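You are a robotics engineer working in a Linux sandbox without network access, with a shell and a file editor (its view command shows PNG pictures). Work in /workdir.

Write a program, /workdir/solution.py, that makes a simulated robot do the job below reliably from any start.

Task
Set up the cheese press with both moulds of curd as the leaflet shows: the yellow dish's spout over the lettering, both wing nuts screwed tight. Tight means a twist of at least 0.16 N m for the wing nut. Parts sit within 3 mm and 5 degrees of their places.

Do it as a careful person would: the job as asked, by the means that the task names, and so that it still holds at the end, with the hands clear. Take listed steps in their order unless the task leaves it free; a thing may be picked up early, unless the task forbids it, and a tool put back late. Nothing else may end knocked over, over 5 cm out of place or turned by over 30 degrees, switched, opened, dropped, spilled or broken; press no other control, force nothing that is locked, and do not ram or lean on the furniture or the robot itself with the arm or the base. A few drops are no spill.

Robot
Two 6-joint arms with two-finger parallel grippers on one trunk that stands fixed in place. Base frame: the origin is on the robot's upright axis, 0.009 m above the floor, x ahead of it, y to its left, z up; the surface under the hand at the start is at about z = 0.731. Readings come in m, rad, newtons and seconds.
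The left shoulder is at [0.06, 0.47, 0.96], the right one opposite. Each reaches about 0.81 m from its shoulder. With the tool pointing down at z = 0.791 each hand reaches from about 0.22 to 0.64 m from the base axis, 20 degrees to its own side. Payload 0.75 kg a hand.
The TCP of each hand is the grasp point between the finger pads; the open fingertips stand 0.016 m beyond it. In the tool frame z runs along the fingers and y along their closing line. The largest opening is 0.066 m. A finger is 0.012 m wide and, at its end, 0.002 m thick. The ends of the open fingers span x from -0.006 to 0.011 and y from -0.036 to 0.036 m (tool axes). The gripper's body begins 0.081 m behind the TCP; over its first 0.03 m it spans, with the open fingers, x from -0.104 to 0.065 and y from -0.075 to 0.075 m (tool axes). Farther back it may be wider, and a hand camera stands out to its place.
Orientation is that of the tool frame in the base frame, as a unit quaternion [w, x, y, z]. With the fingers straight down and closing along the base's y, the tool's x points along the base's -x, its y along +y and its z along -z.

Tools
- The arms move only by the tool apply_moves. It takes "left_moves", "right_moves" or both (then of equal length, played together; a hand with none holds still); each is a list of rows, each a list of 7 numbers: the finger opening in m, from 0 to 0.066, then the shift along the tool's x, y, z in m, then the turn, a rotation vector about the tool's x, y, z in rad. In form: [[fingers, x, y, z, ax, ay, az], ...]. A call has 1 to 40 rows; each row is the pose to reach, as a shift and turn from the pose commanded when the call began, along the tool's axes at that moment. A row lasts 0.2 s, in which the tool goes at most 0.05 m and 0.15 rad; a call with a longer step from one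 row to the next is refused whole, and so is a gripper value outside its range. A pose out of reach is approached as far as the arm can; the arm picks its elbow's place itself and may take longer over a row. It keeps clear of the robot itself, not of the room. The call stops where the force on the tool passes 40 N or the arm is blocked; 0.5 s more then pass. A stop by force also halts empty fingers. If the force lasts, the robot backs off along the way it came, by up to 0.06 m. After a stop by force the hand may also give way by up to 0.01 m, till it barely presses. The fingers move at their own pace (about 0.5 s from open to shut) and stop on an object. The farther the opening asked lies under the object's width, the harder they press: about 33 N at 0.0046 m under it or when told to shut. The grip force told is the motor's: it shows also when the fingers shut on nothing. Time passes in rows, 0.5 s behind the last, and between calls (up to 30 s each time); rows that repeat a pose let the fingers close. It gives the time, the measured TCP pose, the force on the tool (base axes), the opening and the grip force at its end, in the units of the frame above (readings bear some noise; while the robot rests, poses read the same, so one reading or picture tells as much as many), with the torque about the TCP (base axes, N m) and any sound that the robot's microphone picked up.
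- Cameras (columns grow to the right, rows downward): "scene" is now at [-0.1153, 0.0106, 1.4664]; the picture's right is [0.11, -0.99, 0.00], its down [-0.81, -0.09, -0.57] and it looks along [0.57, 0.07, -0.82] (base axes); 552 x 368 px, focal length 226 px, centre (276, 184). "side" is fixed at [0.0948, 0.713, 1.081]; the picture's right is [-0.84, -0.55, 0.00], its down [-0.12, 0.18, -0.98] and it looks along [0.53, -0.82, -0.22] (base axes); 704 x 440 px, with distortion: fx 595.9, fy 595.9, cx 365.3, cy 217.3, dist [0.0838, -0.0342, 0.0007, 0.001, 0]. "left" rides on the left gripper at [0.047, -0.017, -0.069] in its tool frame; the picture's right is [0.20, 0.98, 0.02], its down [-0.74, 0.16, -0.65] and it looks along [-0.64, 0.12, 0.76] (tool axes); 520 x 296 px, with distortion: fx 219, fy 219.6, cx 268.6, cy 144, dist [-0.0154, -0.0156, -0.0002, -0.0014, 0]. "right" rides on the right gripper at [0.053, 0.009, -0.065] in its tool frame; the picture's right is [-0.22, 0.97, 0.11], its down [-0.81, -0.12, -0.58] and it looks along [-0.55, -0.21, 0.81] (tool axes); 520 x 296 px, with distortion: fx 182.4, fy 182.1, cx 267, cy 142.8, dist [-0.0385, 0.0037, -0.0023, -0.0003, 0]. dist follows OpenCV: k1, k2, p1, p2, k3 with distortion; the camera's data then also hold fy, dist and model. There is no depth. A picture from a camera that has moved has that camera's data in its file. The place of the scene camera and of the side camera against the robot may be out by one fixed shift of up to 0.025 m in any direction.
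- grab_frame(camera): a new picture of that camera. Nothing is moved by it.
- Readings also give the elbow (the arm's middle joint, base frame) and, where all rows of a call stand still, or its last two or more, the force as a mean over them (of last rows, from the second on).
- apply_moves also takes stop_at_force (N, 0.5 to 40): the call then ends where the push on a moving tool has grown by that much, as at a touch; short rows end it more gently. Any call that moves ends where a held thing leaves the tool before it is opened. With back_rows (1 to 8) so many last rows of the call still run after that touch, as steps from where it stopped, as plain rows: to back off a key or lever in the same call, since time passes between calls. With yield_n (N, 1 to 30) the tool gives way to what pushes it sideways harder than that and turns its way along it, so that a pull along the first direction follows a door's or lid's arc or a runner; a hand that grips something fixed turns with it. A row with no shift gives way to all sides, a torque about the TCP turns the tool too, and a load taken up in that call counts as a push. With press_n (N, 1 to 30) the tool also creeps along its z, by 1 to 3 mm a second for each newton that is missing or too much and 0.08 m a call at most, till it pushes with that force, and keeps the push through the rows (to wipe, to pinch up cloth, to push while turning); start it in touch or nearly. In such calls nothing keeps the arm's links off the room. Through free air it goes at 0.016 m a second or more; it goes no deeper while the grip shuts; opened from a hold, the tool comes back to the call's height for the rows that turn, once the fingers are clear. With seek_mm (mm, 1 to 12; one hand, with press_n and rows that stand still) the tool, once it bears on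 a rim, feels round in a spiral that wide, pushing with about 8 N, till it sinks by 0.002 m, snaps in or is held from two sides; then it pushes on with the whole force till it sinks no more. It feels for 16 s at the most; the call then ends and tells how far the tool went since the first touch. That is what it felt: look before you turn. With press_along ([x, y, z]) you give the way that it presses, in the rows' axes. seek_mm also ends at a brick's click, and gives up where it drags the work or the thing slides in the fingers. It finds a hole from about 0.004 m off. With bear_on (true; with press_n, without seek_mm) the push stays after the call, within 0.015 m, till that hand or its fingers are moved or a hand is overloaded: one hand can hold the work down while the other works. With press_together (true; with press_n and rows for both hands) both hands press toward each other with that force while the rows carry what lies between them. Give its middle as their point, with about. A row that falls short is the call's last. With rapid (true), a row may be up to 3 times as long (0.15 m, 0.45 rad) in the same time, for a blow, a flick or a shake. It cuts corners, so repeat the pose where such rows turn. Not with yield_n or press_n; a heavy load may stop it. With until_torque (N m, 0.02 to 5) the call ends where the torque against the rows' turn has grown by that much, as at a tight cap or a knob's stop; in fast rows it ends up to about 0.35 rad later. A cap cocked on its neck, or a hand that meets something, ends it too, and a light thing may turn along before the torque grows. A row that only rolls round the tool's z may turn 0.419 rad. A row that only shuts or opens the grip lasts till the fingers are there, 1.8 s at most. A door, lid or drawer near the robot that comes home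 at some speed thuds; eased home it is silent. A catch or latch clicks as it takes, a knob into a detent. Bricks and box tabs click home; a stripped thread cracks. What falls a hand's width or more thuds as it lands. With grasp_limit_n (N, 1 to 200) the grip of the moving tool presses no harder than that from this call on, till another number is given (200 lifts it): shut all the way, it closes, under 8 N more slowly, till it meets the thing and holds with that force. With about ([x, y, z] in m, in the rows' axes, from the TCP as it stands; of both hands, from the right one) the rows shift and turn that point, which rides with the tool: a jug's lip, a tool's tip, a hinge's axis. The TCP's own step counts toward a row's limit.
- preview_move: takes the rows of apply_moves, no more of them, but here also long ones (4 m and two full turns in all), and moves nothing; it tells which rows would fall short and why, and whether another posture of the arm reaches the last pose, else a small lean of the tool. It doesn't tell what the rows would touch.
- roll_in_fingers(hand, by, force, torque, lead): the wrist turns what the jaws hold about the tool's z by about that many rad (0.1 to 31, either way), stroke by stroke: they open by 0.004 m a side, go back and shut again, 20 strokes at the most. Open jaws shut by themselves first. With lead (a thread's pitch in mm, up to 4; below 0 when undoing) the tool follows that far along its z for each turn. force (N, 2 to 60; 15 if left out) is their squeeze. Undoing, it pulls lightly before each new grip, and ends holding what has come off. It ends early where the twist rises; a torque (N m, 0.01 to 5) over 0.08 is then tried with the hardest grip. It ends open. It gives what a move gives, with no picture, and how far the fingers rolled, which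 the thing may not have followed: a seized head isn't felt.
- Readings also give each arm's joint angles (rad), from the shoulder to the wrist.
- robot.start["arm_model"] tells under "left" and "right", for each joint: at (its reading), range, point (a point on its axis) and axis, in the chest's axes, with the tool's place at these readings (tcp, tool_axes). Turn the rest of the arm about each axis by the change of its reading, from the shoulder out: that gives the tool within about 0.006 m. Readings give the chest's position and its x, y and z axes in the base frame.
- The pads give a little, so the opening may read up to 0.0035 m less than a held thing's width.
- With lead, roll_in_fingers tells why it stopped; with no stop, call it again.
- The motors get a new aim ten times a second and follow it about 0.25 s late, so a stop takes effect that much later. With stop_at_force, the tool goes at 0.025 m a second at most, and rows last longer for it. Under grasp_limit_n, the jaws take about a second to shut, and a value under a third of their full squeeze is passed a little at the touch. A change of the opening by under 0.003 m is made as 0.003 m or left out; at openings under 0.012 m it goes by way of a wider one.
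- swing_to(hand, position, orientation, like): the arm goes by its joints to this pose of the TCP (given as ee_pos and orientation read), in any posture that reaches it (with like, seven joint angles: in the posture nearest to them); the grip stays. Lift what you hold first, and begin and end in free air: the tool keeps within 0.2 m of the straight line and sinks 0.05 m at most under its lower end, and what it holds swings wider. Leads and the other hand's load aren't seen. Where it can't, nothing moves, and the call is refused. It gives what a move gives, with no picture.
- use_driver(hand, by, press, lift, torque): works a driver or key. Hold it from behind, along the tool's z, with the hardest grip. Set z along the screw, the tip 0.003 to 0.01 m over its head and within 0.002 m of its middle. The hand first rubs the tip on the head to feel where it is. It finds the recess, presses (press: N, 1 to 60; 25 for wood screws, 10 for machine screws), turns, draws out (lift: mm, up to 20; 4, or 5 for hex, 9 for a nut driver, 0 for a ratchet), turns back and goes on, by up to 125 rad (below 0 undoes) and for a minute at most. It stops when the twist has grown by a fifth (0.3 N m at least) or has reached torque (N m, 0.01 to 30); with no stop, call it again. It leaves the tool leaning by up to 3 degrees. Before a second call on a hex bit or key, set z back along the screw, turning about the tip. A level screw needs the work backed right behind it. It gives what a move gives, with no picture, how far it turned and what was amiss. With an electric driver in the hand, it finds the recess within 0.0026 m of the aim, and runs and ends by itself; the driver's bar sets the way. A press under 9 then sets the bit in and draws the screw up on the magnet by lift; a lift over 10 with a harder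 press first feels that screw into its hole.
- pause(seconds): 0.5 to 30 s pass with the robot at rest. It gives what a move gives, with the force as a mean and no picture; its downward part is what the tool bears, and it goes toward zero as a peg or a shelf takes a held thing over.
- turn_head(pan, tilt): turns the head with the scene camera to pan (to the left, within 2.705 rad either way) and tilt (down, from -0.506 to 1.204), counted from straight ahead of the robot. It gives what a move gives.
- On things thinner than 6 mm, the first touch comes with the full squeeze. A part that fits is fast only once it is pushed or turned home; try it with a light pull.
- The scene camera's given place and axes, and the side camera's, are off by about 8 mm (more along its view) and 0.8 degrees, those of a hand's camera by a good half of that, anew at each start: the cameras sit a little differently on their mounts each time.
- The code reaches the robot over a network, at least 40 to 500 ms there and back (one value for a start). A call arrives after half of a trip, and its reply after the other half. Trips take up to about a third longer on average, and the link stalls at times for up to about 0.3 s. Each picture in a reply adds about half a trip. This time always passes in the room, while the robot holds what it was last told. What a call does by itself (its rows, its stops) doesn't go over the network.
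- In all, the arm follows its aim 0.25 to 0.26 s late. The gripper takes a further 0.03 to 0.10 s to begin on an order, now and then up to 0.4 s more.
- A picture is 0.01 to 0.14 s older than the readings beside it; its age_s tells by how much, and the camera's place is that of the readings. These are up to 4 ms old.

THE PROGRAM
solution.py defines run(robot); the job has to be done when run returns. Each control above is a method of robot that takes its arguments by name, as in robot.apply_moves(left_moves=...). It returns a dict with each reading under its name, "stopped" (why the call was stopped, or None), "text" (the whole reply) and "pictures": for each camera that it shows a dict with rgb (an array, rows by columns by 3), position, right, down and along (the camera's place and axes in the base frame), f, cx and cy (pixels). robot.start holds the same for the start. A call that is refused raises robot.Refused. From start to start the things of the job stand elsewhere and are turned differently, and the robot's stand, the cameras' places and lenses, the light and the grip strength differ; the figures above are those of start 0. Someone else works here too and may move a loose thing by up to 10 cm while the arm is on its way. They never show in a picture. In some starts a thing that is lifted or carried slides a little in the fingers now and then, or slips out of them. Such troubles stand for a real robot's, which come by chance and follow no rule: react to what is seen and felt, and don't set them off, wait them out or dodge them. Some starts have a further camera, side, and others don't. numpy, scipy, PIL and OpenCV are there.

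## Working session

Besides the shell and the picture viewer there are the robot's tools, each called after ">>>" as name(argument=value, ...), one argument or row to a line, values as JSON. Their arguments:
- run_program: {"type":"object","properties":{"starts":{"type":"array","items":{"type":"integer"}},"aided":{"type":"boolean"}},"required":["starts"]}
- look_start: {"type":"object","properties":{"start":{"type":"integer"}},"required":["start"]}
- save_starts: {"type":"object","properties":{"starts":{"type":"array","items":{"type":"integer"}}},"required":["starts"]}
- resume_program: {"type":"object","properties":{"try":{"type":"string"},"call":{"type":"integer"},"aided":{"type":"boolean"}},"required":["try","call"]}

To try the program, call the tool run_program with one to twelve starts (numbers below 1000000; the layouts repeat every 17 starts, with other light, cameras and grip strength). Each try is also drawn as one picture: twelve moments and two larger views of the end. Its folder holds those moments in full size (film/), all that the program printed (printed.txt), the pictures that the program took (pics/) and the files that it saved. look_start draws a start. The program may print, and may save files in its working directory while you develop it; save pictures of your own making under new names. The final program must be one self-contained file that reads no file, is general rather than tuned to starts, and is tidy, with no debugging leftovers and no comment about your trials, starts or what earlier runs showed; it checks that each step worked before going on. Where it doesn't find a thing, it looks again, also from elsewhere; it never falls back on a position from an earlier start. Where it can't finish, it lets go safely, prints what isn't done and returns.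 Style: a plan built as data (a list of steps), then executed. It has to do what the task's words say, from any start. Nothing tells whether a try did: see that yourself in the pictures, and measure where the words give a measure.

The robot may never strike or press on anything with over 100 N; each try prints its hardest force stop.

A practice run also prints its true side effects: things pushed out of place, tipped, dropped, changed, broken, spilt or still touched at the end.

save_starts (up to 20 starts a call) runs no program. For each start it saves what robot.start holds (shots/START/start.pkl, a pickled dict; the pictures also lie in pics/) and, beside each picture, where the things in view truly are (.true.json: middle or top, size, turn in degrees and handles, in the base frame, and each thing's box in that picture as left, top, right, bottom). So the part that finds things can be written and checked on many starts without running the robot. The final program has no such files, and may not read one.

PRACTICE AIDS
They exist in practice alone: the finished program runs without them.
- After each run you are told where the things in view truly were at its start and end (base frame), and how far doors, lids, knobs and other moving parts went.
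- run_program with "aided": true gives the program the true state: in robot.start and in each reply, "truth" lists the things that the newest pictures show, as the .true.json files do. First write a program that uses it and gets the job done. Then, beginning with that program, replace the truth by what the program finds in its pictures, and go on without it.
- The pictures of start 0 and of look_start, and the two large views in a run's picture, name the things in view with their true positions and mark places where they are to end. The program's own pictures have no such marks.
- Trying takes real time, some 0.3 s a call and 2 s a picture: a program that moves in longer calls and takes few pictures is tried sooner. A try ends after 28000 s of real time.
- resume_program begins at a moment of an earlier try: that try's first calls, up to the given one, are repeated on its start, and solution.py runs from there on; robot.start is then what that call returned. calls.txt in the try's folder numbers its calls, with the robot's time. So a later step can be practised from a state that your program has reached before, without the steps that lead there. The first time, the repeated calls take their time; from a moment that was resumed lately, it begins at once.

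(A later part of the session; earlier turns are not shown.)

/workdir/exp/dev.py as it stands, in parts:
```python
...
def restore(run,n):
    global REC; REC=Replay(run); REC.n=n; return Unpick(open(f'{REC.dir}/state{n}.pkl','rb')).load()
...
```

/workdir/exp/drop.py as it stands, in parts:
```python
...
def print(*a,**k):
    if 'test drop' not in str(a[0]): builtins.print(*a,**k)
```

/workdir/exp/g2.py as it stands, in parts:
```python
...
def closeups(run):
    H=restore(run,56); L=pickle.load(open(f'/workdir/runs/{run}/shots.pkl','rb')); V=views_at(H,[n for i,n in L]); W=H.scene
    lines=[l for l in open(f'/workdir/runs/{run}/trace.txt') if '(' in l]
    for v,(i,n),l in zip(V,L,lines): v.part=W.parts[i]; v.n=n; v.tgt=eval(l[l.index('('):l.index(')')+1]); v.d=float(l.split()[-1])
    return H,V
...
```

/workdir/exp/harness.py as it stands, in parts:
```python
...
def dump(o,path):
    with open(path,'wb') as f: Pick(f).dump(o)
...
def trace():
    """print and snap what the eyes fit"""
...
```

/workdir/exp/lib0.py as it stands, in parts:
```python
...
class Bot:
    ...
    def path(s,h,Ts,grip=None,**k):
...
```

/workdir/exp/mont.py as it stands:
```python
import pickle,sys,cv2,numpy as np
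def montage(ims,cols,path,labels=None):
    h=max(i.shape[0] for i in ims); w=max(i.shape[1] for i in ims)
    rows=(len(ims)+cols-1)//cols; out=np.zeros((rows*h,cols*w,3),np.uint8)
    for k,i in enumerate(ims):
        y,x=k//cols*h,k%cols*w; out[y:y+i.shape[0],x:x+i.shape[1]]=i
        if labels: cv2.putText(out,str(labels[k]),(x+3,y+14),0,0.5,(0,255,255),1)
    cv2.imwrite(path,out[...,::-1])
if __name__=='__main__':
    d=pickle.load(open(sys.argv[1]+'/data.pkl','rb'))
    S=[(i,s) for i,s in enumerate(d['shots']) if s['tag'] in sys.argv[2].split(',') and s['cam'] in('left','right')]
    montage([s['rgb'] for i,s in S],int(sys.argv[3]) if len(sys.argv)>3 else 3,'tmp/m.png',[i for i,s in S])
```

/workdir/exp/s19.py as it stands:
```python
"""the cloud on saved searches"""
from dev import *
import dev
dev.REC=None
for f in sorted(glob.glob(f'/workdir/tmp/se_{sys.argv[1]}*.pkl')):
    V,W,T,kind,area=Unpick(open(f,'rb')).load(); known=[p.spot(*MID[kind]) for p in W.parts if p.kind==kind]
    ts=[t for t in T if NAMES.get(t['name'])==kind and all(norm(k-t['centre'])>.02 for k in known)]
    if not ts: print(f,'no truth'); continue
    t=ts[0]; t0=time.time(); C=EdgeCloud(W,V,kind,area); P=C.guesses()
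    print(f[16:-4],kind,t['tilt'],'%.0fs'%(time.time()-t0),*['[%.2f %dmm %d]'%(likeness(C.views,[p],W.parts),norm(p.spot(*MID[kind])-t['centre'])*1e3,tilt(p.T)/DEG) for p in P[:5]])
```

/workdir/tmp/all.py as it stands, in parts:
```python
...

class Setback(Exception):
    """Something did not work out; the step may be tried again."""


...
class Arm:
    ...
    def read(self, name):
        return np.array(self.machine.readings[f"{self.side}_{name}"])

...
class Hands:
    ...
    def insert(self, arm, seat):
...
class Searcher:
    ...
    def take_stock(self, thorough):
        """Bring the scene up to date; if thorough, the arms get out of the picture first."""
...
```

>>> run_program(
  starts=[40,41,42,43,44,45],
  aided=true,
)

```text
start 40: the program ran to its end; ended at 759 s after 240 calls; force stops 1, the hardest at 40 N; side effects: press tray broken; press tray was dropped, not set down; picture: runs/033_start40/film.png
truly, at the start (base frame, m): whey dish middle [0.446, 0.293, 0.763], turned -67.0 degrees; filled curd mould middle [0.467, -0.259, 0.785], turned 34.0 degrees; wooden follower middle [0.437, 0.079, 0.775], turned -167.0 degrees; filled curd mould middle [0.482, -0.488, 0.785], turned 145.0 degrees; wooden follower middle [0.649, 0.253, 0.775], turned -148.0 degrees; press beam middle [0.658, -0.099, 0.761], turned 87.0 degrees; wing nut middle [0.61, -0.302, 0.763], turned 16.0 degrees; wing nut middle [0.544, -0.374, 0.763], turned -35.0 degrees; cheese press base middle [0.512, -0.085, 0.834], turned -90.0 degrees; press parts board middle [0.55, -0.085, 0.75], turned -90.0 degrees
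truly, at the end (base frame, m): whey dish middle [9.47, 11.933, -60.005], turned -178.0 degrees; filled curd mould middle [0.467, -0.26, 0.785], turned 34.0 degrees; wooden follower middle [0.437, 0.079, 0.775], turned -167.0 degrees; filled curd mould middle [0.482, -0.488, 0.785], turned 145.0 degrees; wooden follower middle [0.649, 0.253, 0.775], turned -148.0 degrees; press beam middle [0.658, -0.099, 0.761], turned 87.0 degrees; wing nut middle [0.61, -0.302, 0.763], turned 16.0 degrees; wing nut middle [0.544, -0.374, 0.763], turned -35.0 degrees
Could not put the dish on the base, spout over the lettering: the left arm was stopped: stopped in row 2 (left hand): the force on the tool passed its limit at 40 N (the readings are from after the stop); the commanded pose is now the measured one.
Could not put the dish on the base, spout over the lettering: the dish is no longer where it was.
Could not put the dish on the base, spout over the lettering: the dish is no longer where it was.
Could not put the dish on the base, spout over the lettering: no arm can get at the dish.
Could not put the dish on the base, spout over the lettering: no arm can get at the dish.
Could not put the dish on the base, spout over the lettering: no arm can get at the dish.
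Could not put the dish on the base, spout over the lettering: no arm can get at the dish.
Could not put the dish on the base, spout over the lettering: no arm can get at the dish.
Could not put the dish on the base, spout over the lettering: no arm can get at the dish.
Could not put the dish on the base, spout over the lettering: no arm can get at the dish.
Could not put the dish on the base, spout over the lettering: no arm can get at the dish.
undone ['put the dish on the base, spout over the lettering']

start 41: the program ran to its end; ended at 938 s after 233 calls; force stops 0; side effects: none; picture: runs/033_start41/film.png
truly, at the start (base frame, m): whey dish middle [0.434, 0.298, 0.77], turned -47.0 degrees; filled curd mould middle [0.421, -0.198, 0.792], turned -142.0 degrees; wooden follower middle [0.472, -0.315, 0.782], turned -44.0 degrees; filled curd mould middle [0.623, 0.399, 0.792], turned -23.0 degrees; wooden follower middle [0.6, 0.306, 0.782], turned -61.0 degrees; press beam middle [0.632, 0.011, 0.768], turned 85.0 degrees; wing nut middle [0.563, -0.142, 0.77], turned 159.0 degrees; wing nut middle [0.626, -0.231, 0.77], turned -73.0 degrees; cheese press base middle [0.508, 0.007, 0.842], turned -91.0 degrees; press parts board middle [0.547, 0.006, 0.756], turned -91.0 degrees
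truly, at the end (base frame, m): whey dish middle [0.63, 0.186, 0.776], turned -29.0 degrees; filled curd mould middle [0.421, -0.198, 0.792], turned -142.0 degrees; wooden follower middle [0.472, -0.315, 0.782], turned -44.0 degrees; filled curd mould middle [0.623, 0.399, 0.792], turned -23.0 degrees; wooden follower middle [0.6, 0.306, 0.782], turned -61.0 degrees; press beam middle [0.633, 0.01, 0.768], turned 85.0 degrees; wing nut middle [0.563, -0.142, 0.77], turned 159.0 degrees; wing nut middle [0.626, -0.231, 0.77], turned -73.0 degrees
Could not put the dish on the base, spout over the lettering: cannot find a dish.
Could not put the dish on the base, spout over the lettering: no arm can get at the dish.
Could not put the dish on the base, spout over the lettering: no arm can get at the dish.
Could not put the dish on the base, spout over the lettering: no arm can get at the dish.
Could not put the dish on the base, spout over the lettering: no arm can get at the dish.
Could not put the dish on the base, spout over the lettering: no arm can get at the dish.
Could not put the dish on the base, spout over the lettering: no arm can get at the dish.
Could not put the dish on the base, spout over the lettering: no arm can get at the dish.
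Could not put the dish on the base, spout over the lettering: no arm can get at the dish.
Could not put the dish on the base, spout over the lettering: no arm can get at the dish.
Could not put the dish on the base, spout over the lettering: no arm can get at the dish.
undone ['put the dish on the base, spout over the lettering']

start 42: the program ran to its end; ended at 608 s after 202 calls; force stops 0; side effects: none; picture: runs/033_start42/film.png
truly, at the start (base frame, m): whey dish middle [0.44, 0.193, 0.773], turned 77.0 degrees; filled curd mould middle [0.428, -0.281, 0.796], turned -56.0 degrees; wooden follower middle [0.69, 0.211, 0.786], turned -147.0 degrees; filled curd mould middle [0.421, -0.443, 0.796], turned 94.0 degrees; wooden follower middle [0.639, 0.353, 0.786], turned 103.0 degrees; press beam middle [0.644, -0.035, 0.771], turned 80.0 degrees; wing nut middle [0.608, -0.298, 0.773], turned -67.0 degrees; wing nut middle [0.601, -0.49, 0.773], turned -98.0 degrees; cheese press base middle [0.506, -0.074, 0.848], turned -91.0 degrees; press parts board middle [0.546, -0.075, 0.759], turned -91.0 degrees
truly, at the end (base frame, m): 
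Could not put the dish on the base, spout over the lettering: the dish is no longer where it was.
Could not put the dish on the base, spout over the lettering: the dish is no longer where it was.
Could not put the dish on the base, spout over the lettering: the dish is no longer where it was.
Could not put the dish on the base, spout over the lettering: no arm can get at the dish.
Could not put the dish on the base, spout over the lettering: no arm can get at the dish.
Could not put the dish on the base, spout over the lettering: no arm can get at the dish.
Could not put the dish on the base, spout over the lettering: no arm can get at the dish.
Could not put the dish on the base, spout over the lettering: no arm can get at the dish.
Could not put the dish on the base, spout over the lettering: no arm can get at the dish.
Could not put the dish on the base, spout over the lettering: no arm can get at the dish.
undone ['put the dish on the base, spout over the lettering']

start 43: the program ran to its end; ended at 615 s after 279 calls; force stops 0; side effects: none; picture: runs/033_start43/film.png
truly, at the start (base frame, m): whey dish middle [0.345, 0.186, 0.753], turned -127.0 degrees; filled curd mould middle [0.516, 0.172, 0.779], turned 75.0 degrees; wooden follower middle [0.416, -0.23, 0.769], turned 20.0 degrees; filled curd mould middle [0.651, 0.194, 0.779], turned 6.0 degrees; wooden follower middle [0.501, -0.429, 0.769], turned -30.0 degrees; press beam middle [0.66, -0.064, 0.754], turned 96.0 degrees; wing nut middle [0.639, -0.267, 0.756], turned -67.0 degrees; wing nut middle [0.629, -0.463, 0.756], turned 153.0 degrees; cheese press base middle [0.497, -0.062, 0.829], turned -86.0 degrees; press parts board middle [0.536, -0.059, 0.743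], turned -86.0 degrees
truly, at the end (base frame, m): whey dish middle [0.483, -0.063, 0.79], turned -86.0 degrees; filled curd mould middle [0.516, 0.172, 0.779], turned 75.0 degrees; wooden follower middle [0.416, -0.23, 0.769], turned 20.0 degrees; filled curd mould middle [0.542, 0.103, 0.773], turned -99.0 degrees; wooden follower middle [0.501, -0.429, 0.769], turned -30.0 degrees; press beam middle [0.66, -0.064, 0.754], turned 96.0 degrees; wing nut middle [0.64, -0.267, 0.756], turned -67.0 degrees; wing nut middle [0.629, -0.463, 0.756], turned 153.0 degrees
Could not put the dish on the base, spout over the lettering: the dish does not go in.
Could not stand the left mould in the dish: no arm can get at the mould.
Could not stand the left mould in the dish: no arm can get at the mould.
Could not stand the left mould in the dish: no arm can get at the mould.
Could not stand the left mould in the dish: no arm can get at the mould.
Could not stand the left mould in the dish: no arm can get at the mould.
Could not stand the left mould in the dish: no arm can get at the mould.
Could not stand the left mould in the dish: no arm can get at the mould.
Could not stand the left mould in the dish: no arm can get at the mould.
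Could not stand the left mould in the dish: no arm can get at the mould.
Could not stand the left mould in the dish: no arm can get at the mould.
Could not stand the left mould in the dish: no arm can get at the mould.
undone ['stand the left mould in the dish']

start 44: the program ran to its end; ended at 794 s after 265 calls; force stops 0; side effects: none; picture: runs/033_start44/film.png
truly, at the start (base frame, m): whey dish middle [0.367, 0.296, 0.764], turned 174.0 degrees; filled curd mould middle [0.419, -0.165, 0.787], turned -148.0 degrees; wooden follower middle [0.596, 0.297, 0.777], turned -22.0 degrees; filled curd mould middle [0.4, -0.318, 0.783], turned 5.0 degrees; wooden follower middle [0.605, 0.425, 0.777], turned -121.0 degrees; press beam middle [0.608, 0.055, 0.763], turned 113.0 degrees; wing nut middle [0.637, -0.128, 0.764], turned -27.0 degrees; wing nut middle [0.583, -0.352, 0.764], turned -126.0 degrees; cheese press base middle [0.484, 0.029, 0.837], turned -83.0 degrees; press parts board middle [0.523, 0.033, 0.751], turned -83.0 degrees
truly, at the end (base frame, m): whey dish middle [0.47, 0.027, 0.798], turned -83.0 degrees; filled curd mould middle [0.298, -0.006, 0.77], turned -57.0 degrees; wooden follower middle [0.596, 0.297, 0.777], turned -22.0 degrees; filled curd mould middle [0.4, -0.318, 0.783], turned 5.0 degrees; wooden follower middle [0.605, 0.425, 0.777], turned -121.0 degrees; press beam middle [0.608, 0.055, 0.763], turned 113.0 degrees; wing nut middle [0.637, -0.128, 0.764], turned -27.0 degrees; wing nut middle [0.583, -0.352, 0.764], turned -126.0 degrees
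Could not stand the left mould in the dish: the mould is no longer where it was.
Could not stand the left mould in the dish: the mould is no longer where it was.
Could not stand the left mould in the dish: no arm can get at the mould.
Could not stand the left mould in the dish: no arm can get at the mould.
Could not stand the left mould in the dish: no arm can get at the mould.
Could not stand the left mould in the dish: no arm can get at the mould.
Could not stand the left mould in the dish: no arm can get at the mould.
Could not stand the left mould in the dish: no arm can get at the mould.
Could not stand the left mould in the dish: no arm can get at the mould.
Could not stand the left mould in the dish: no arm can get at the mould.
Could not stand the left mould in the dish: no arm can get at the mould.
undone ['stand the left mould in the dish']

start 45: the program ran to its end; ended at 984 s after 350 calls; force stops 0; side effects: none; picture: runs/033_start45/film.png
truly, at the start (base frame, m): whey dish middle [0.479, 0.184, 0.756], turned -125.0 degrees; filled curd mould middle [0.676, 0.128, 0.778], turned -14.0 degrees; wooden follower middle [0.679, 0.204, 0.768], turned 23.0 degrees; filled curd mould middle [0.369, -0.491, 0.778], turned 145.0 degrees; wooden follower middle [0.477, -0.341, 0.768], turned -26.0 degrees; press beam middle [0.637, -0.167, 0.754], turned 85.0 degrees; wing nut middle [0.567, -0.327, 0.756], turned 51.0 degrees; wing nut middle [0.499, -0.493, 0.756], turned -63.0 degrees; cheese press base middle [0.495, -0.159, 0.827], turned -94.0 degrees; press parts board middle [0.533, -0.162, 0.743], turned -94.0 degrees
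truly, at the end (base frame, m): whey dish middle [0.481, -0.157, 0.789], turned -94.0 degrees; filled curd mould middle [0.499, -0.119, 0.816], turned -40.0 degrees; wooden follower middle [0.679, 0.204, 0.768], turned 23.0 degrees; filled curd mould middle [0.432, -0.33, 0.772], turned 152.0 degrees; wooden follower middle [0.405, -0.381, 0.768], turned 21.0 degrees; press beam middle [0.637, -0.167, 0.754], turned 85.0 degrees; wing nut middle [0.567, -0.327, 0.756], turned 51.0 degrees; wing nut middle [0.499, -0.493, 0.756], turned -63.0 degrees
Could not stand the right mould in the dish: the mould is no longer where it was.
Could not stand the right mould in the dish: no arm can get at the mould.
Could not stand the right mould in the dish: no arm can get at the mould.
Could not stand the right mould in the dish: no arm can get at the mould.
Could not stand the right mould in the dish: no arm can get at the mould.
Could not stand the right mould in the dish: no arm can get at the mould.
Could not stand the right mould in the dish: no arm can get at the mould.
Could not stand the right mould in the dish: no arm can get at the mould.
Could not stand the right mould in the dish: no arm can get at the mould.
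Could not stand the right mould in the dish: no arm can get at the mould.
Could not stand the right mould in the dish: no arm can get at the mould.
undone ['stand the right mould in the dish']
```

```bash
cd /workdir; for s in 40 41 42 43 44 45; do echo "== $s"; grep -E "DROP|SETBACK|SEARCH|FOUND|transfer" runs/033_start$s/trace.txt | grep -v "test drop" | sed "s/  */ /g; s/\[ /[/g; s/Setback(//; s/') \['.*//" | awk '/no arm can/{c++} c<1' | cut -c1-140 | tail -14; done
```

```text
== 40
130 SEARCH dish 4 [(62673, 18, 0.36), (62728, 5, 0.35), (62667, 19, 0.35)] [([9.47, 11.933, -60.005], -178.0, 67)]
137 SEARCH dish 4 [(62641, 144, 0.3), (62631, 15, 0.24), (62632, 13, 0.19)] [([9.47, 11.933, -60.005], -178.0, 67)]
142 SEARCH dish 4 [(62509, 27, 0.53), (62491, 27, 0.52), (62482, 27, 0.51)] [([9.47, 11.933, -60.005], -178.0, 67)]
142 FOUND dish [596.8 405.3 789.7] 27 [([9.47, 11.933, -60.005], -178.0, 67)]
142 == transfer dish left pad [28.2 -38.2 14.1] lean 14 cant 8 cost 9.7 [315. -40. 739.]
144 SETBACK 'the dish is no longer where it was
154 SEARCH dish 5 [(62501, 25, 0.29), (62498, 34, 0.29), (62493, 146, 0.35)] [([9.47, 11.933, -60.005], -178.0, 67)]
162 SEARCH dish 4 [(62529, 34, 0.47), (62522, 34, 0.44), (62508, 35, 0.31)] [([9.47, 11.933, -60.005], -178.0, 67)]
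168 SEARCH dish 4 [(62539, 133, 0.4), (62529, 147, 0.37), (62514, 37, 0.3)] [([9.47, 11.933, -60.005], -178.0, 67)]
175 SEARCH dish 4 [(62519, 142, 0.39), (62492, 126, 0.35), (62497, 47, 0.29)] [([9.47, 11.933, -60.005], -178.0, 67)]
222 SEARCH dish 5 [(62539, 23, 0.28), (62815, 92, 0.29), (62552, 35, 0.25)] [([9.47, 11.933, -60.005], -178.0, 67)]
230 SEARCH dish 4 [(62589, 64, 0.23), (62572, 60, 0.22), (62614, 59, 0.2)] [([9.47, 11.933, -60.005], -178.0, 67)]
238 SEARCH dish 4 [(62572, 62, 0.52), (62571, 131, 0.5), (62573, 131, 0.48)] [([9.47, 11.933, -60.005], -178.0, 67)]
238 FOUND dish [699.4 -63.5 759.8] 61 [([9.47, 11.933, -60.005], -178.0, 67)]
== 41
100 SEARCH dish 4 [(24, 13, 0.5), (25, 160, 0.56), (24, 0, 0.24)] [([0.63, 0.186, 0.776], -29.0, 166)]
106 SEARCH dish 4 [(124, 118, 0.41), (220, 114, 0.36), (312, 21, 0.28)] [([0.63, 0.186, 0.776], -29.0, 166)]
115 SEARCH dish 4 [(390, 15, 0.49), (397, 32, 0.32), (379, 164, 0.37)] [([0.63, 0.186, 0.776], -29.0, 166)]
166 SEARCH dish 4 [(24, 13, 0.46), (23, 165, 0.49), (19, 161, 0.35)] [([0.63, 0.186, 0.776], -29.0, 166)]
175 SEARCH dish 5 [(102, 41, 0.29), (100, 139, 0.33), (86, 25, 0.25)] [([0.63, 0.186, 0.776], -29.0, 166)]
183 SEARCH dish 4 [(12, 11, 0.29), (50, 30, 0.24), (207, 60, 0.24)] [([0.63, 0.186, 0.776], -29.0, 166)]
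190 SEARCH dish 4 [(102, 107, 0.43), (94, 66, 0.31), (100, 52, 0.28)] [([0.63, 0.186, 0.776], -29.0, 166)]
195 SEARCH dish 4 [(274, 60, 0.31), (268, 106, 0.3), (148, 70, 0.27)] [([0.63, 0.186, 0.776], -29.0, 166)]
195 SETBACK 'cannot find a dish
206 SEARCH dish 5 [(10, 167, 0.69), (10, 12, 0.58), (20, 9, 0.41)] [([0.63, 0.186, 0.776], -29.0, 166)]
215 SEARCH dish 4 [(10, 13, 0.54), (25, 163, 0.47), (27, 26, 0.3)] [([0.63, 0.186, 0.776], -29.0, 166)]
224 SEARCH dish 4 [(42, 16, 0.38), (48, 15, 0.35), (84, 23, 0.27)] [([0.63, 0.186, 0.776], -29.0, 166)]
231 SEARCH dish 4 [(13, 176, 0.54), (9, 11, 0.42), (26, 2, 0.27)] [([0.63, 0.186, 0.776], -29.0, 166)]
231 FOUND dish [624.6 194.8 774. ] 166 [([0.63, 0.186, 0.776], -29.0, 166)]
== 42
147 SEARCH dish 5 [(None, 180, 0.8), (None, 0, 0.69), (None, 0, 0.69)] []
154 SEARCH dish 4 [(None, 1, 0.61), (None, 2, 0.59), (None, 158, 0.58)] []
154 FOUND dish [270.1 -14.2 763.5] 2 []
154 == transfer dish right pad [0. 40.4 13.9] lean 17 cant 1 cost 2.1 
156 SETBACK 'the dish is no longer where it was
168 SEARCH dish 5 [(None, 0, 0.68), (None, 180, 0.77), (None, 0, 0.58)] []
174 SEARCH dish 4 [(None, 0, 0.53), (None, 127, 0.49), (None, 140, 0.44)] []
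179 SEARCH dish 4 [(None, 1, 0.64), (None, 175, 0.73), (None, 11, 0.45)] []
179 FOUND dish [295.7 -27.3 762.5] 0 []
179 == transfer dish right pad [29.8 -40.4 14.9] lean 15 cant -0 cost 2.9 
182 SETBACK 'the dish is no longer where it was
193 SEARCH dish 5 [(None, 179, 0.81), (None, 179, 0.81), (None, 179, 0.81)] []
200 SEARCH dish 4 [(None, 180, 0.82), (None, 1, 0.61), (None, 22, 0.43)] []
200 FOUND dish [270.1 -13.7 760.6] 179 []
== 43
99 FOUND dish [488. -64.8 793.5] 4 [([0.489, -0.063, 0.794], -90.0, 4)]
99 == transfer dish right pad [-29.2 -39.5 14.6] lean 14 cant -4 cost 2.5 
110 DROP dish [2.7 0.7 71.1]
124 SEARCH dish 5 [(27, 1, 0.53), (28, 178, 0.58), (21, 8, 0.38)] [([0.483, -0.066, 0.795], -87.0, 0)]
131 SEARCH dish 4 [(1, 2, 0.7), (28, 177, 0.66), (27, 11, 0.51)] [([0.483, -0.065, 0.794], -87.0, 4)]
131 FOUND dish [482.3 -66.4 795.3] 2 [([0.483, -0.065, 0.794], -87.0, 4)]
131 == transfer dish right pad [-29.2 -39.5 14.6] lean 7 cant 2 cost 2.4 
205 SETBACK 'the dish does not go in
216 == transfer dish right pad [29.2 -39.5 14.6] lean 7 cant -0 cost 2.8 
243 == transfer mould left pad [0. 0. 51.6] lean 37 cant 0 cost 2.9 
255 DROP mould [-144.3 147.8 169.2]
270 SEARCH mould 5 [(383, 73, 0.35), (350, 113, 0.36), (343, 79, 0.34)] [([0.542, 0.103, 0.773], -99.0, 89)]
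277 SEARCH mould 4 [(240, 76, 0.55), (235, 61, 0.39), (255, 56, 0.36)] [([0.542, 0.103, 0.773], -99.0, 89)]
277 FOUND mould [766.8 189.1 778.7] 76 [([0.516, 0.172, 0.779], 75.0, 0), ([0.542, 0.103, 0.773], -99.0, 89)]
== 44
155 == transfer mould left pad [0. 0. 51.3] lean 55 cant -22 cost 6.3 
159 SETBACK 'the mould is no longer where it was
172 SEARCH mould 5 [(11, 64, 0.3), (20, 74, 0.3), (16, 72, 0.29)] [([0.298, -0.006, 0.77], -57.0, 89)]
179 SEARCH mould 4 [(27, 36, 0.41), (20, 36, 0.4), (78, 36, 0.35)] [([0.298, -0.006, 0.77], -57.0, 89)]
186 SEARCH mould 4 [(20, 77, 0.34), (19, 48, 0.32), (14, 77, 0.31)] [([0.298, -0.006, 0.77], -57.0, 89)]
229 SEARCH mould 4 [(93, 129, 0.36), (97, 130, 0.34), (17, 96, 0.29)] [([0.298, -0.006, 0.77], -57.0, 89)]
239 SEARCH mould 5 [(430, 152, 0.49), (22, 46, 0.33), (26, 51, 0.31)] [([0.298, -0.006, 0.77], -57.0, 89)]
244 SEARCH mould 4 [(543, 115, 0.43), (529, 163, 0.3), (542, 14, 0.22)] [([0.298, -0.006, 0.77], -57.0, 89)]
244 FOUND mould [755.7 279.8 812.2] 116 [([0.298, -0.006, 0.77], -57.0, 89), ([0.4, -0.318, 0.783], 5.0, 22)]
244 == transfer mould left pad [0. 0. 17.4] lean 37 cant 31 cost 18.9 [415. 280. 781.9]
246 SETBACK 'the mould is no longer where it was
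256 SEARCH mould 5 [(524, 108, 0.28), (537, 120, 0.28), (679, 49, 0.24)] [([0.298, -0.006, 0.77], -57.0, 89)]
263 SEARCH mould 4 [(662, 112, 0.42), (650, 113, 0.34), (671, 140, 0.36)] [([0.298, -0.006, 0.77], -57.0, 89)]
263 FOUND mould [875.6 320.1 770.7] 112 [([0.298, -0.006, 0.77], -57.0, 89), ([0.4, -0.318, 0.783], 5.0, 22)]
== 45
243 SEARCH mould 5 [(106, 70, 0.33), (96, 30, 0.29), (106, 163, 0.34)] [([0.44, -0.353, 0.773], 157.0, 89)]
250 SEARCH mould 4 [(131, 29, 0.25), (7, 55, 0.21), (117, 16, 0.19)] [([0.432, -0.33, 0.772], 152.0, 90)]
257 SEARCH mould 4 [(8, 92, 0.34), (151, 147, 0.28), (134, 52, 0.22)] [([0.432, -0.33, 0.772], 152.0, 90)]
266 SEARCH follower 5 [(2, 1, 0.46), (46, 153, 0.34), (52, 124, 0.31)] [([0.405, -0.381, 0.768], 21.0, 0)]
273 SEARCH follower 4 [(3, 1, 0.74), (3, 1, 0.74), (5, 12, 0.43)] [([0.405, -0.381, 0.768], 21.0, 0)]
273 FOUND follower [403.1 -382.8 767.7] 0 [([0.679, 0.204, 0.768], 23.0, 0), ([0.405, -0.381, 0.768], 21.0, 0)]
321 SEARCH mould 4 [(166, 90, 0.49), (123, 95, 0.49), (107, 21, 0.43)] [([0.432, -0.33, 0.772], 152.0, 90)]
321 FOUND mould [496.8 -237.7 907.5] 89 [([0.499, -0.119, 0.816], -40.0, 0), ([0.432, -0.33, 0.772], 152.0, 90)]
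321 == transfer mould right pad [0. 0. 50.3] lean 63 cant 28 cost 3.5 
324 SETBACK 'the mould is no longer where it was
335 SEARCH mould 5 [(352, 135, 0.48), (314, 142, 0.45), (318, 143, 0.4)] [([0.432, -0.33, 0.772], 152.0, 90)]
341 SEARCH mould 4 [(418, 86, 0.39), (403, 83, 0.33), (409, 88, 0.33)] [([0.432, -0.33, 0.772], 152.0, 90)]
348 SEARCH mould 4 [(400, 88, 0.5), (265, 48, 0.44), (266, 48, 0.35)] [([0.432, -0.33, 0.772], 152.0, 90)]
348 FOUND mould [781.8 -209.6 930.3] 89 [([0.499, -0.119, 0.816], -40.0, 0), ([0.432, -0.33, 0.772], 152.0, 90)]
```

```bash
cd /workdir; for s in 40 44 45; do echo "== $s"; grep -E "DROP|SETBACK|SEARCH|FOUND|transfer" runs/033_start$s/trace.txt | grep -v "test drop" | sed "s/  */ /g; s/\[ /[/g; s/Setback(//; s/') \['.*//" | cut -c1-130 | awk -v s=$s '(s==40&&$1<110)||(s==44&&$1<156)||(s==45&&$1<243)'; done; cd runs; python -c "
import sys;sys.path.insert(0,'../exp')
from mont import montage;import cv2
montage([cv2.resize(cv2.imread(f)[...,::-1],None,fx=.7,fy=.7,interpolation=cv2.INTER_AREA) for f in ['033_start45/v0257s0.jpg','033_start45/v0257s1.jpg','033_start44/v0186s0.jpg','033_start44/v0186s1.jpg','033_start43/v0270s1.jpg','033_start43/v0270s2.jpg']],2,'../tmp/m.png')"
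```

```text
== 40
63 == transfer dish left pad [0. 38.2 13.2] lean 7 cant -0 cost 7.5 [340. -0. 739.7]
74 DROP dish [-355.7 -63.8 88.3]
91 SEARCH dish 5 [(5, 0, 0.7), (6, 1, 0.69), (6, 180, 0.79)] [([0.438, 0.245, 0.763], -69.0, 0)]
98 SEARCH dish 4 [(30, 0, 0.76), (6, 179, 0.83), (24, 180, 0.57)] [([0.438, 0.245, 0.763], -69.0, 0)]
98 FOUND dish [464. 260.6 762.3] 0 [([0.438, 0.245, 0.763], -69.0, 0)]
98 == transfer dish left pad [0. 38.2 13.2] lean 7 cant 0 cost 7.6 [340. -0. 739.7]
106 SETBACK Stopped('the left arm was stopped: stopped in row 2 (left hand): the force on the tool passed its limit at 40 N (the r
== 44
63 == transfer dish left pad [29.1 -39.3 14.5] lean 8 cant 0 cost 3.2 
73 DROP dish [3.9 -1.6 91.3]
89 SEARCH dish 5 [(31, 1, 0.6), (31, 1, 0.6), (4, 178, 0.69)] [([0.469, 0.024, 0.803], -83.0, 0)]
95 SEARCH dish 4 [(5, 0, 0.71), (33, 180, 0.7), (5, 14, 0.51)] [([0.468, 0.024, 0.803], -82.0, 0)]
95 FOUND dish [471.8 26.9 804.8] 0 [([0.468, 0.024, 0.803], -82.0, 0)]
95 == transfer dish left pad [29.1 -39.3 14.5] lean 22 cant -0 cost 2.8 
122 == transfer mould right pad [0. 0. 51.3] lean 30 cant 0 cost 1.8 
132 DROP mould [11.4 -54.5 243.4]
147 SEARCH mould 5 [(4, 89, 0.71), (3, 92, 0.68), (11, 17, 0.34)] [([0.299, -0.006, 0.77], -57.0, 89)]
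155 SEARCH mould 4 [(128, 130, 0.45), (71, 28, 0.38), (104, 130, 0.4)] [([0.299, -0.006, 0.77], -57.0, 89)]
155 FOUND mould [398.8 -86.5 788.2] 131 [([0.299, -0.006, 0.77], -57.0, 89), ([0.4, -0.318, 0.783], 5.0, 22)]
155 == transfer mould left pad [0. 0. 51.3] lean 55 cant -22 cost 6.3 
== 45
63 == transfer dish left pad [0. 38.5 13.3] lean 7 cant 0 cost 6.1 [340. -0. 733.5]
74 DROP dish [-184.8 -153.1 68. ]
90 SEARCH dish 5 [(2, 7, 0.69), (2, 7, 0.69), (2, 175, 0.73)] [([0.345, 0.031, 0.749], -102.0, 7)]
96 SEARCH dish 4 [(3, 7, 0.79), (3, 176, 0.73), (9, 169, 0.62)] [([0.345, 0.031, 0.749], -102.0, 7)]
96 FOUND dish [345.3 28.8 750.4] 7 [([0.345, 0.031, 0.749], -102.0, 7)]
96 == transfer dish right pad [0. 38.5 13.3] lean 11 cant -7 cost 0.5 
125 == transfer mould left pad [0. 0. 50.3] lean 67 cant -0 cost 7.8 
136 DROP mould [-244. 103.6 205.8]
152 SEARCH mould 5 [(15, 0, 0.42), (25, 2, 0.4), (316, 60, 0.38)] [([0.496, 0.113, 0.778], 112.0, 180)]
158 SEARCH mould 4 [(2, 179, 0.71), (2, 179, 0.7), (2, 2, 0.6)] [([0.496, 0.113, 0.778], 112.0, 180)]
158 FOUND mould [496.2 110.8 777.3] 179 [([0.496, 0.113, 0.778], 112.0, 180), ([0.369, -0.491, 0.778], 145.0, 0)]
158 == transfer mould left pad [0. 0. 50.3] lean 44 cant -0 cost 10.1 [340. 120. 759.5]
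168 DROP mould [-262.6 -92.1 142.2]
183 SEARCH mould 5 [(2, 89, 0.74), (2, 89, 0.74), (2, 92, 0.73)] [([0.558, 0.101, 0.773], -113.0, 89)]
189 SEARCH mould 4 [(2, 90, 0.72), (12, 74, 0.48), (63, 88, 0.35)] [([0.558, 0.101, 0.773], -113.0, 89)]
189 FOUND mould [560.8 99.5 769.8] 91 [([0.558, 0.101, 0.773], -113.0, 89), ([0.369, -0.491, 0.778], 145.0, 0)]
189 == transfer mould left pad [0. 0. 50.3] lean 24 cant -7 cost 6.0 
216 == transfer mould right pad [0. 0. 50.3] lean 0 cant -0 cost 0.0 
227 DROP mould [146.2 22.7 205.1]
```

View /workdir/tmp/m.png

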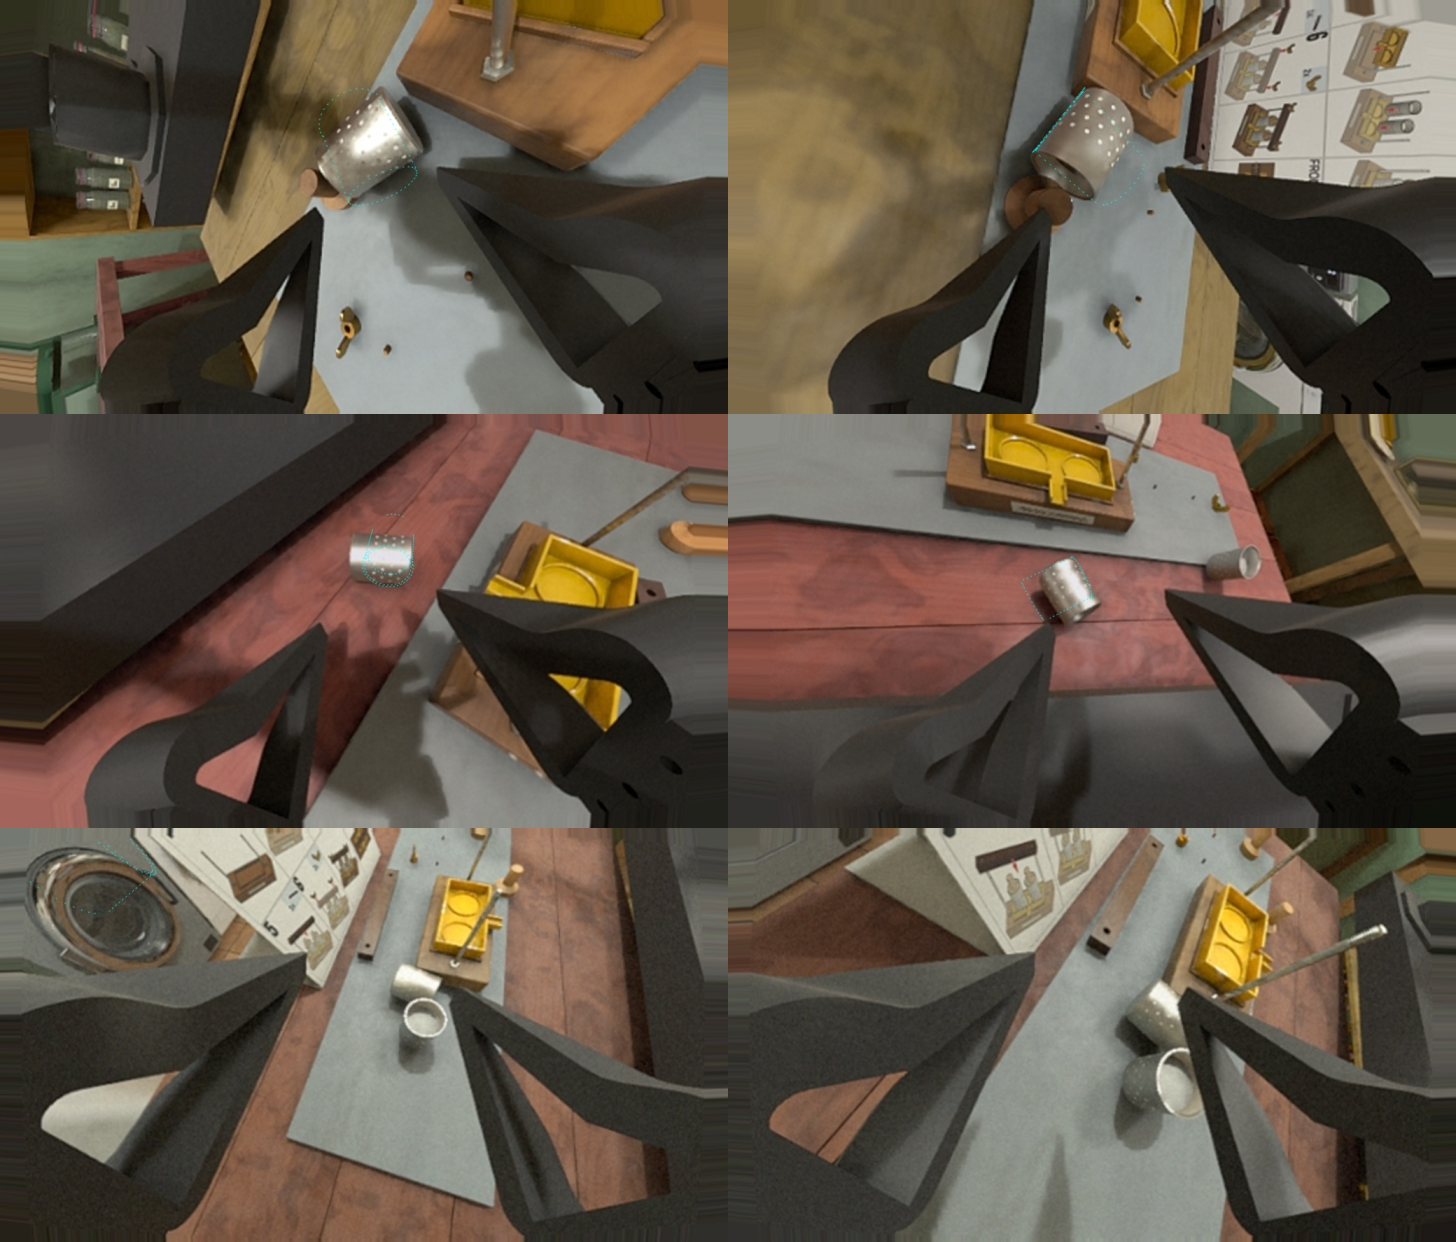

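```bash
cd /workdir/exp; cat > s20.py <<'E'
"""s20.py RUN...: replay the take_stock after each drop; keep what the searches got"""
from dev import *
import dev,re
class Done(Exception): pass
F=globals().get('EdgeCloud') or Swarm; init=F.__init__
for run in sys.argv[1:]:
  tr=open(f'/workdir/runs/{run}/trace.txt').read().split('\n'); ns=[]
  for i,l in enumerate(tr):
    if 'test drop' in l or 'held thing' in l: ns+=[int(m.split()[0]) for m in tr[i:] if '####' in m][:1]
  for n0 in ns:
    J=restore(run,n0); count=0
    def stop(s,scene,views,kind,area):
        global count
        T=[t for n in range(n0,dev.REC.n+1) for t in dev.REC.tape[n].get('truth',[])][::-1]; V=[copy(v) for v in views]
        for v in V: v.__dict__.pop('field',None)
        dump((V,scene,T,kind,area),f'/workdir/tmp/se_{run}_{dev.REC.n:04d}.pkl'); count+=1
        if count==4: raise Done
        init(s,scene,views,kind,area)
    F.__init__=stop
    try: J.searcher.take_stock(True)
    except Done: pass
    except Exception as e: print(run,n0,repr(e))
E
python s20.py 033_start40 033_start41 033_start45 & python s20.py 033_start42 033_start43 033_start44; wait; ls ../tmp/se_* | wc -l; (python s19.py '033_start4[0-2]' > ../tmp/a.txt &  python s19.py '033_start4[3-5]' > ../tmp/b.txt; wait); cat ../tmp/a.txt ../tmp/b.txt | cut -c10-70
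```

```text
35
40_0091 dish 0 11s [0.70 5mm 0] [0.69 6mm 0] [0.79 6mm 179] [
40_0098 dish 0 6s [0.76 30mm 0] [0.83 6mm 179] [0.57 24mm 179
41_0091 dish 166 10s [0.72 24mm 167] [0.66 10mm 167] [0.57 10
41_0100 dish 166 8s [0.50 24mm 12] [0.56 25mm 160] [0.24 24mm
41_0106 dish 166 9s [0.41 124mm 118] [0.36 220mm 113] [0.28 3
41_0115 dish 166 8s [0.49 390mm 14] [0.32 397mm 32] [0.37 379
42_0091 dish 0 11s [0.74 5mm 0] [0.73 5mm 1] [0.79 5mm 177] [
42_0098 dish 0 8s [0.81 6mm 0] [0.73 7mm 175] [0.47 38mm 14] 
tmp/se_033_start42_0124.pkl no truth
tmp/se_033_start42_0132.pkl no truth
43_0092 dish 4 12s [0.77 2mm 176] [0.65 27mm 4] [0.60 4mm 10]
43_0099 dish 4 8s [0.77 2mm 4] [0.46 15mm 1] [0.52 10mm 173] 
43_0124 dish 0 11s [0.53 27mm 1] [0.58 28mm 178] [0.38 21mm 7
43_0131 dish 4 9s [0.70 1mm 1] [0.66 28mm 177] [0.51 27mm 10]
43_0270 mould 89 9s [0.35 383mm 73] [0.36 350mm 112] [0.34 34
43_0277 mould 89 7s [0.55 240mm 75] [0.39 235mm 60] [0.36 255
44_0089 dish 0 12s [0.60 31mm 1] [0.60 31mm 0] [0.69 4mm 178]
44_0095 dish 0 9s [0.71 5mm 0] [0.70 33mm 179] [0.51 5mm 13] 
44_0147 mould 89 10s [0.71 4mm 89] [0.68 3mm 92] [0.34 11mm 1
44_0155 mould 89 7s [0.45 128mm 130] [0.38 71mm 28] [0.40 104
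45_0090 dish 7 10s [0.69 2mm 6] [0.69 2mm 6] [0.73 2mm 175] [
45_0096 dish 7 7s [0.79 3mm 6] [0.73 3mm 175] [0.62 9mm 169] 
45_0152 mould 180 8s [0.42 15mm 0] [0.40 25mm 2] [0.38 316mm 
45_0158 mould 180 6s [0.71 2mm 179] [0.70 2mm 179] [0.60 2mm 
45_0183 mould 89 8s [0.74 2mm 89] [0.74 2mm 89] [0.73 2mm 92]
45_0189 mould 89 6s [0.72 2mm 89] [0.48 12mm 74] [0.35 63mm 8
45_0243 mould 89 9s [0.33 106mm 69] [0.29 96mm 30] [0.34 106m
45_0250 mould 90 6s [0.25 131mm 28] [0.21 7mm 55] [0.19 117mm
45_0257 mould 90 6s [0.34 8mm 92] [0.28 151mm 146] [0.22 134m
45_0266 follower 0 8s [0.46 2mm 0] [0.34 46mm 152] [0.31 52mm
```

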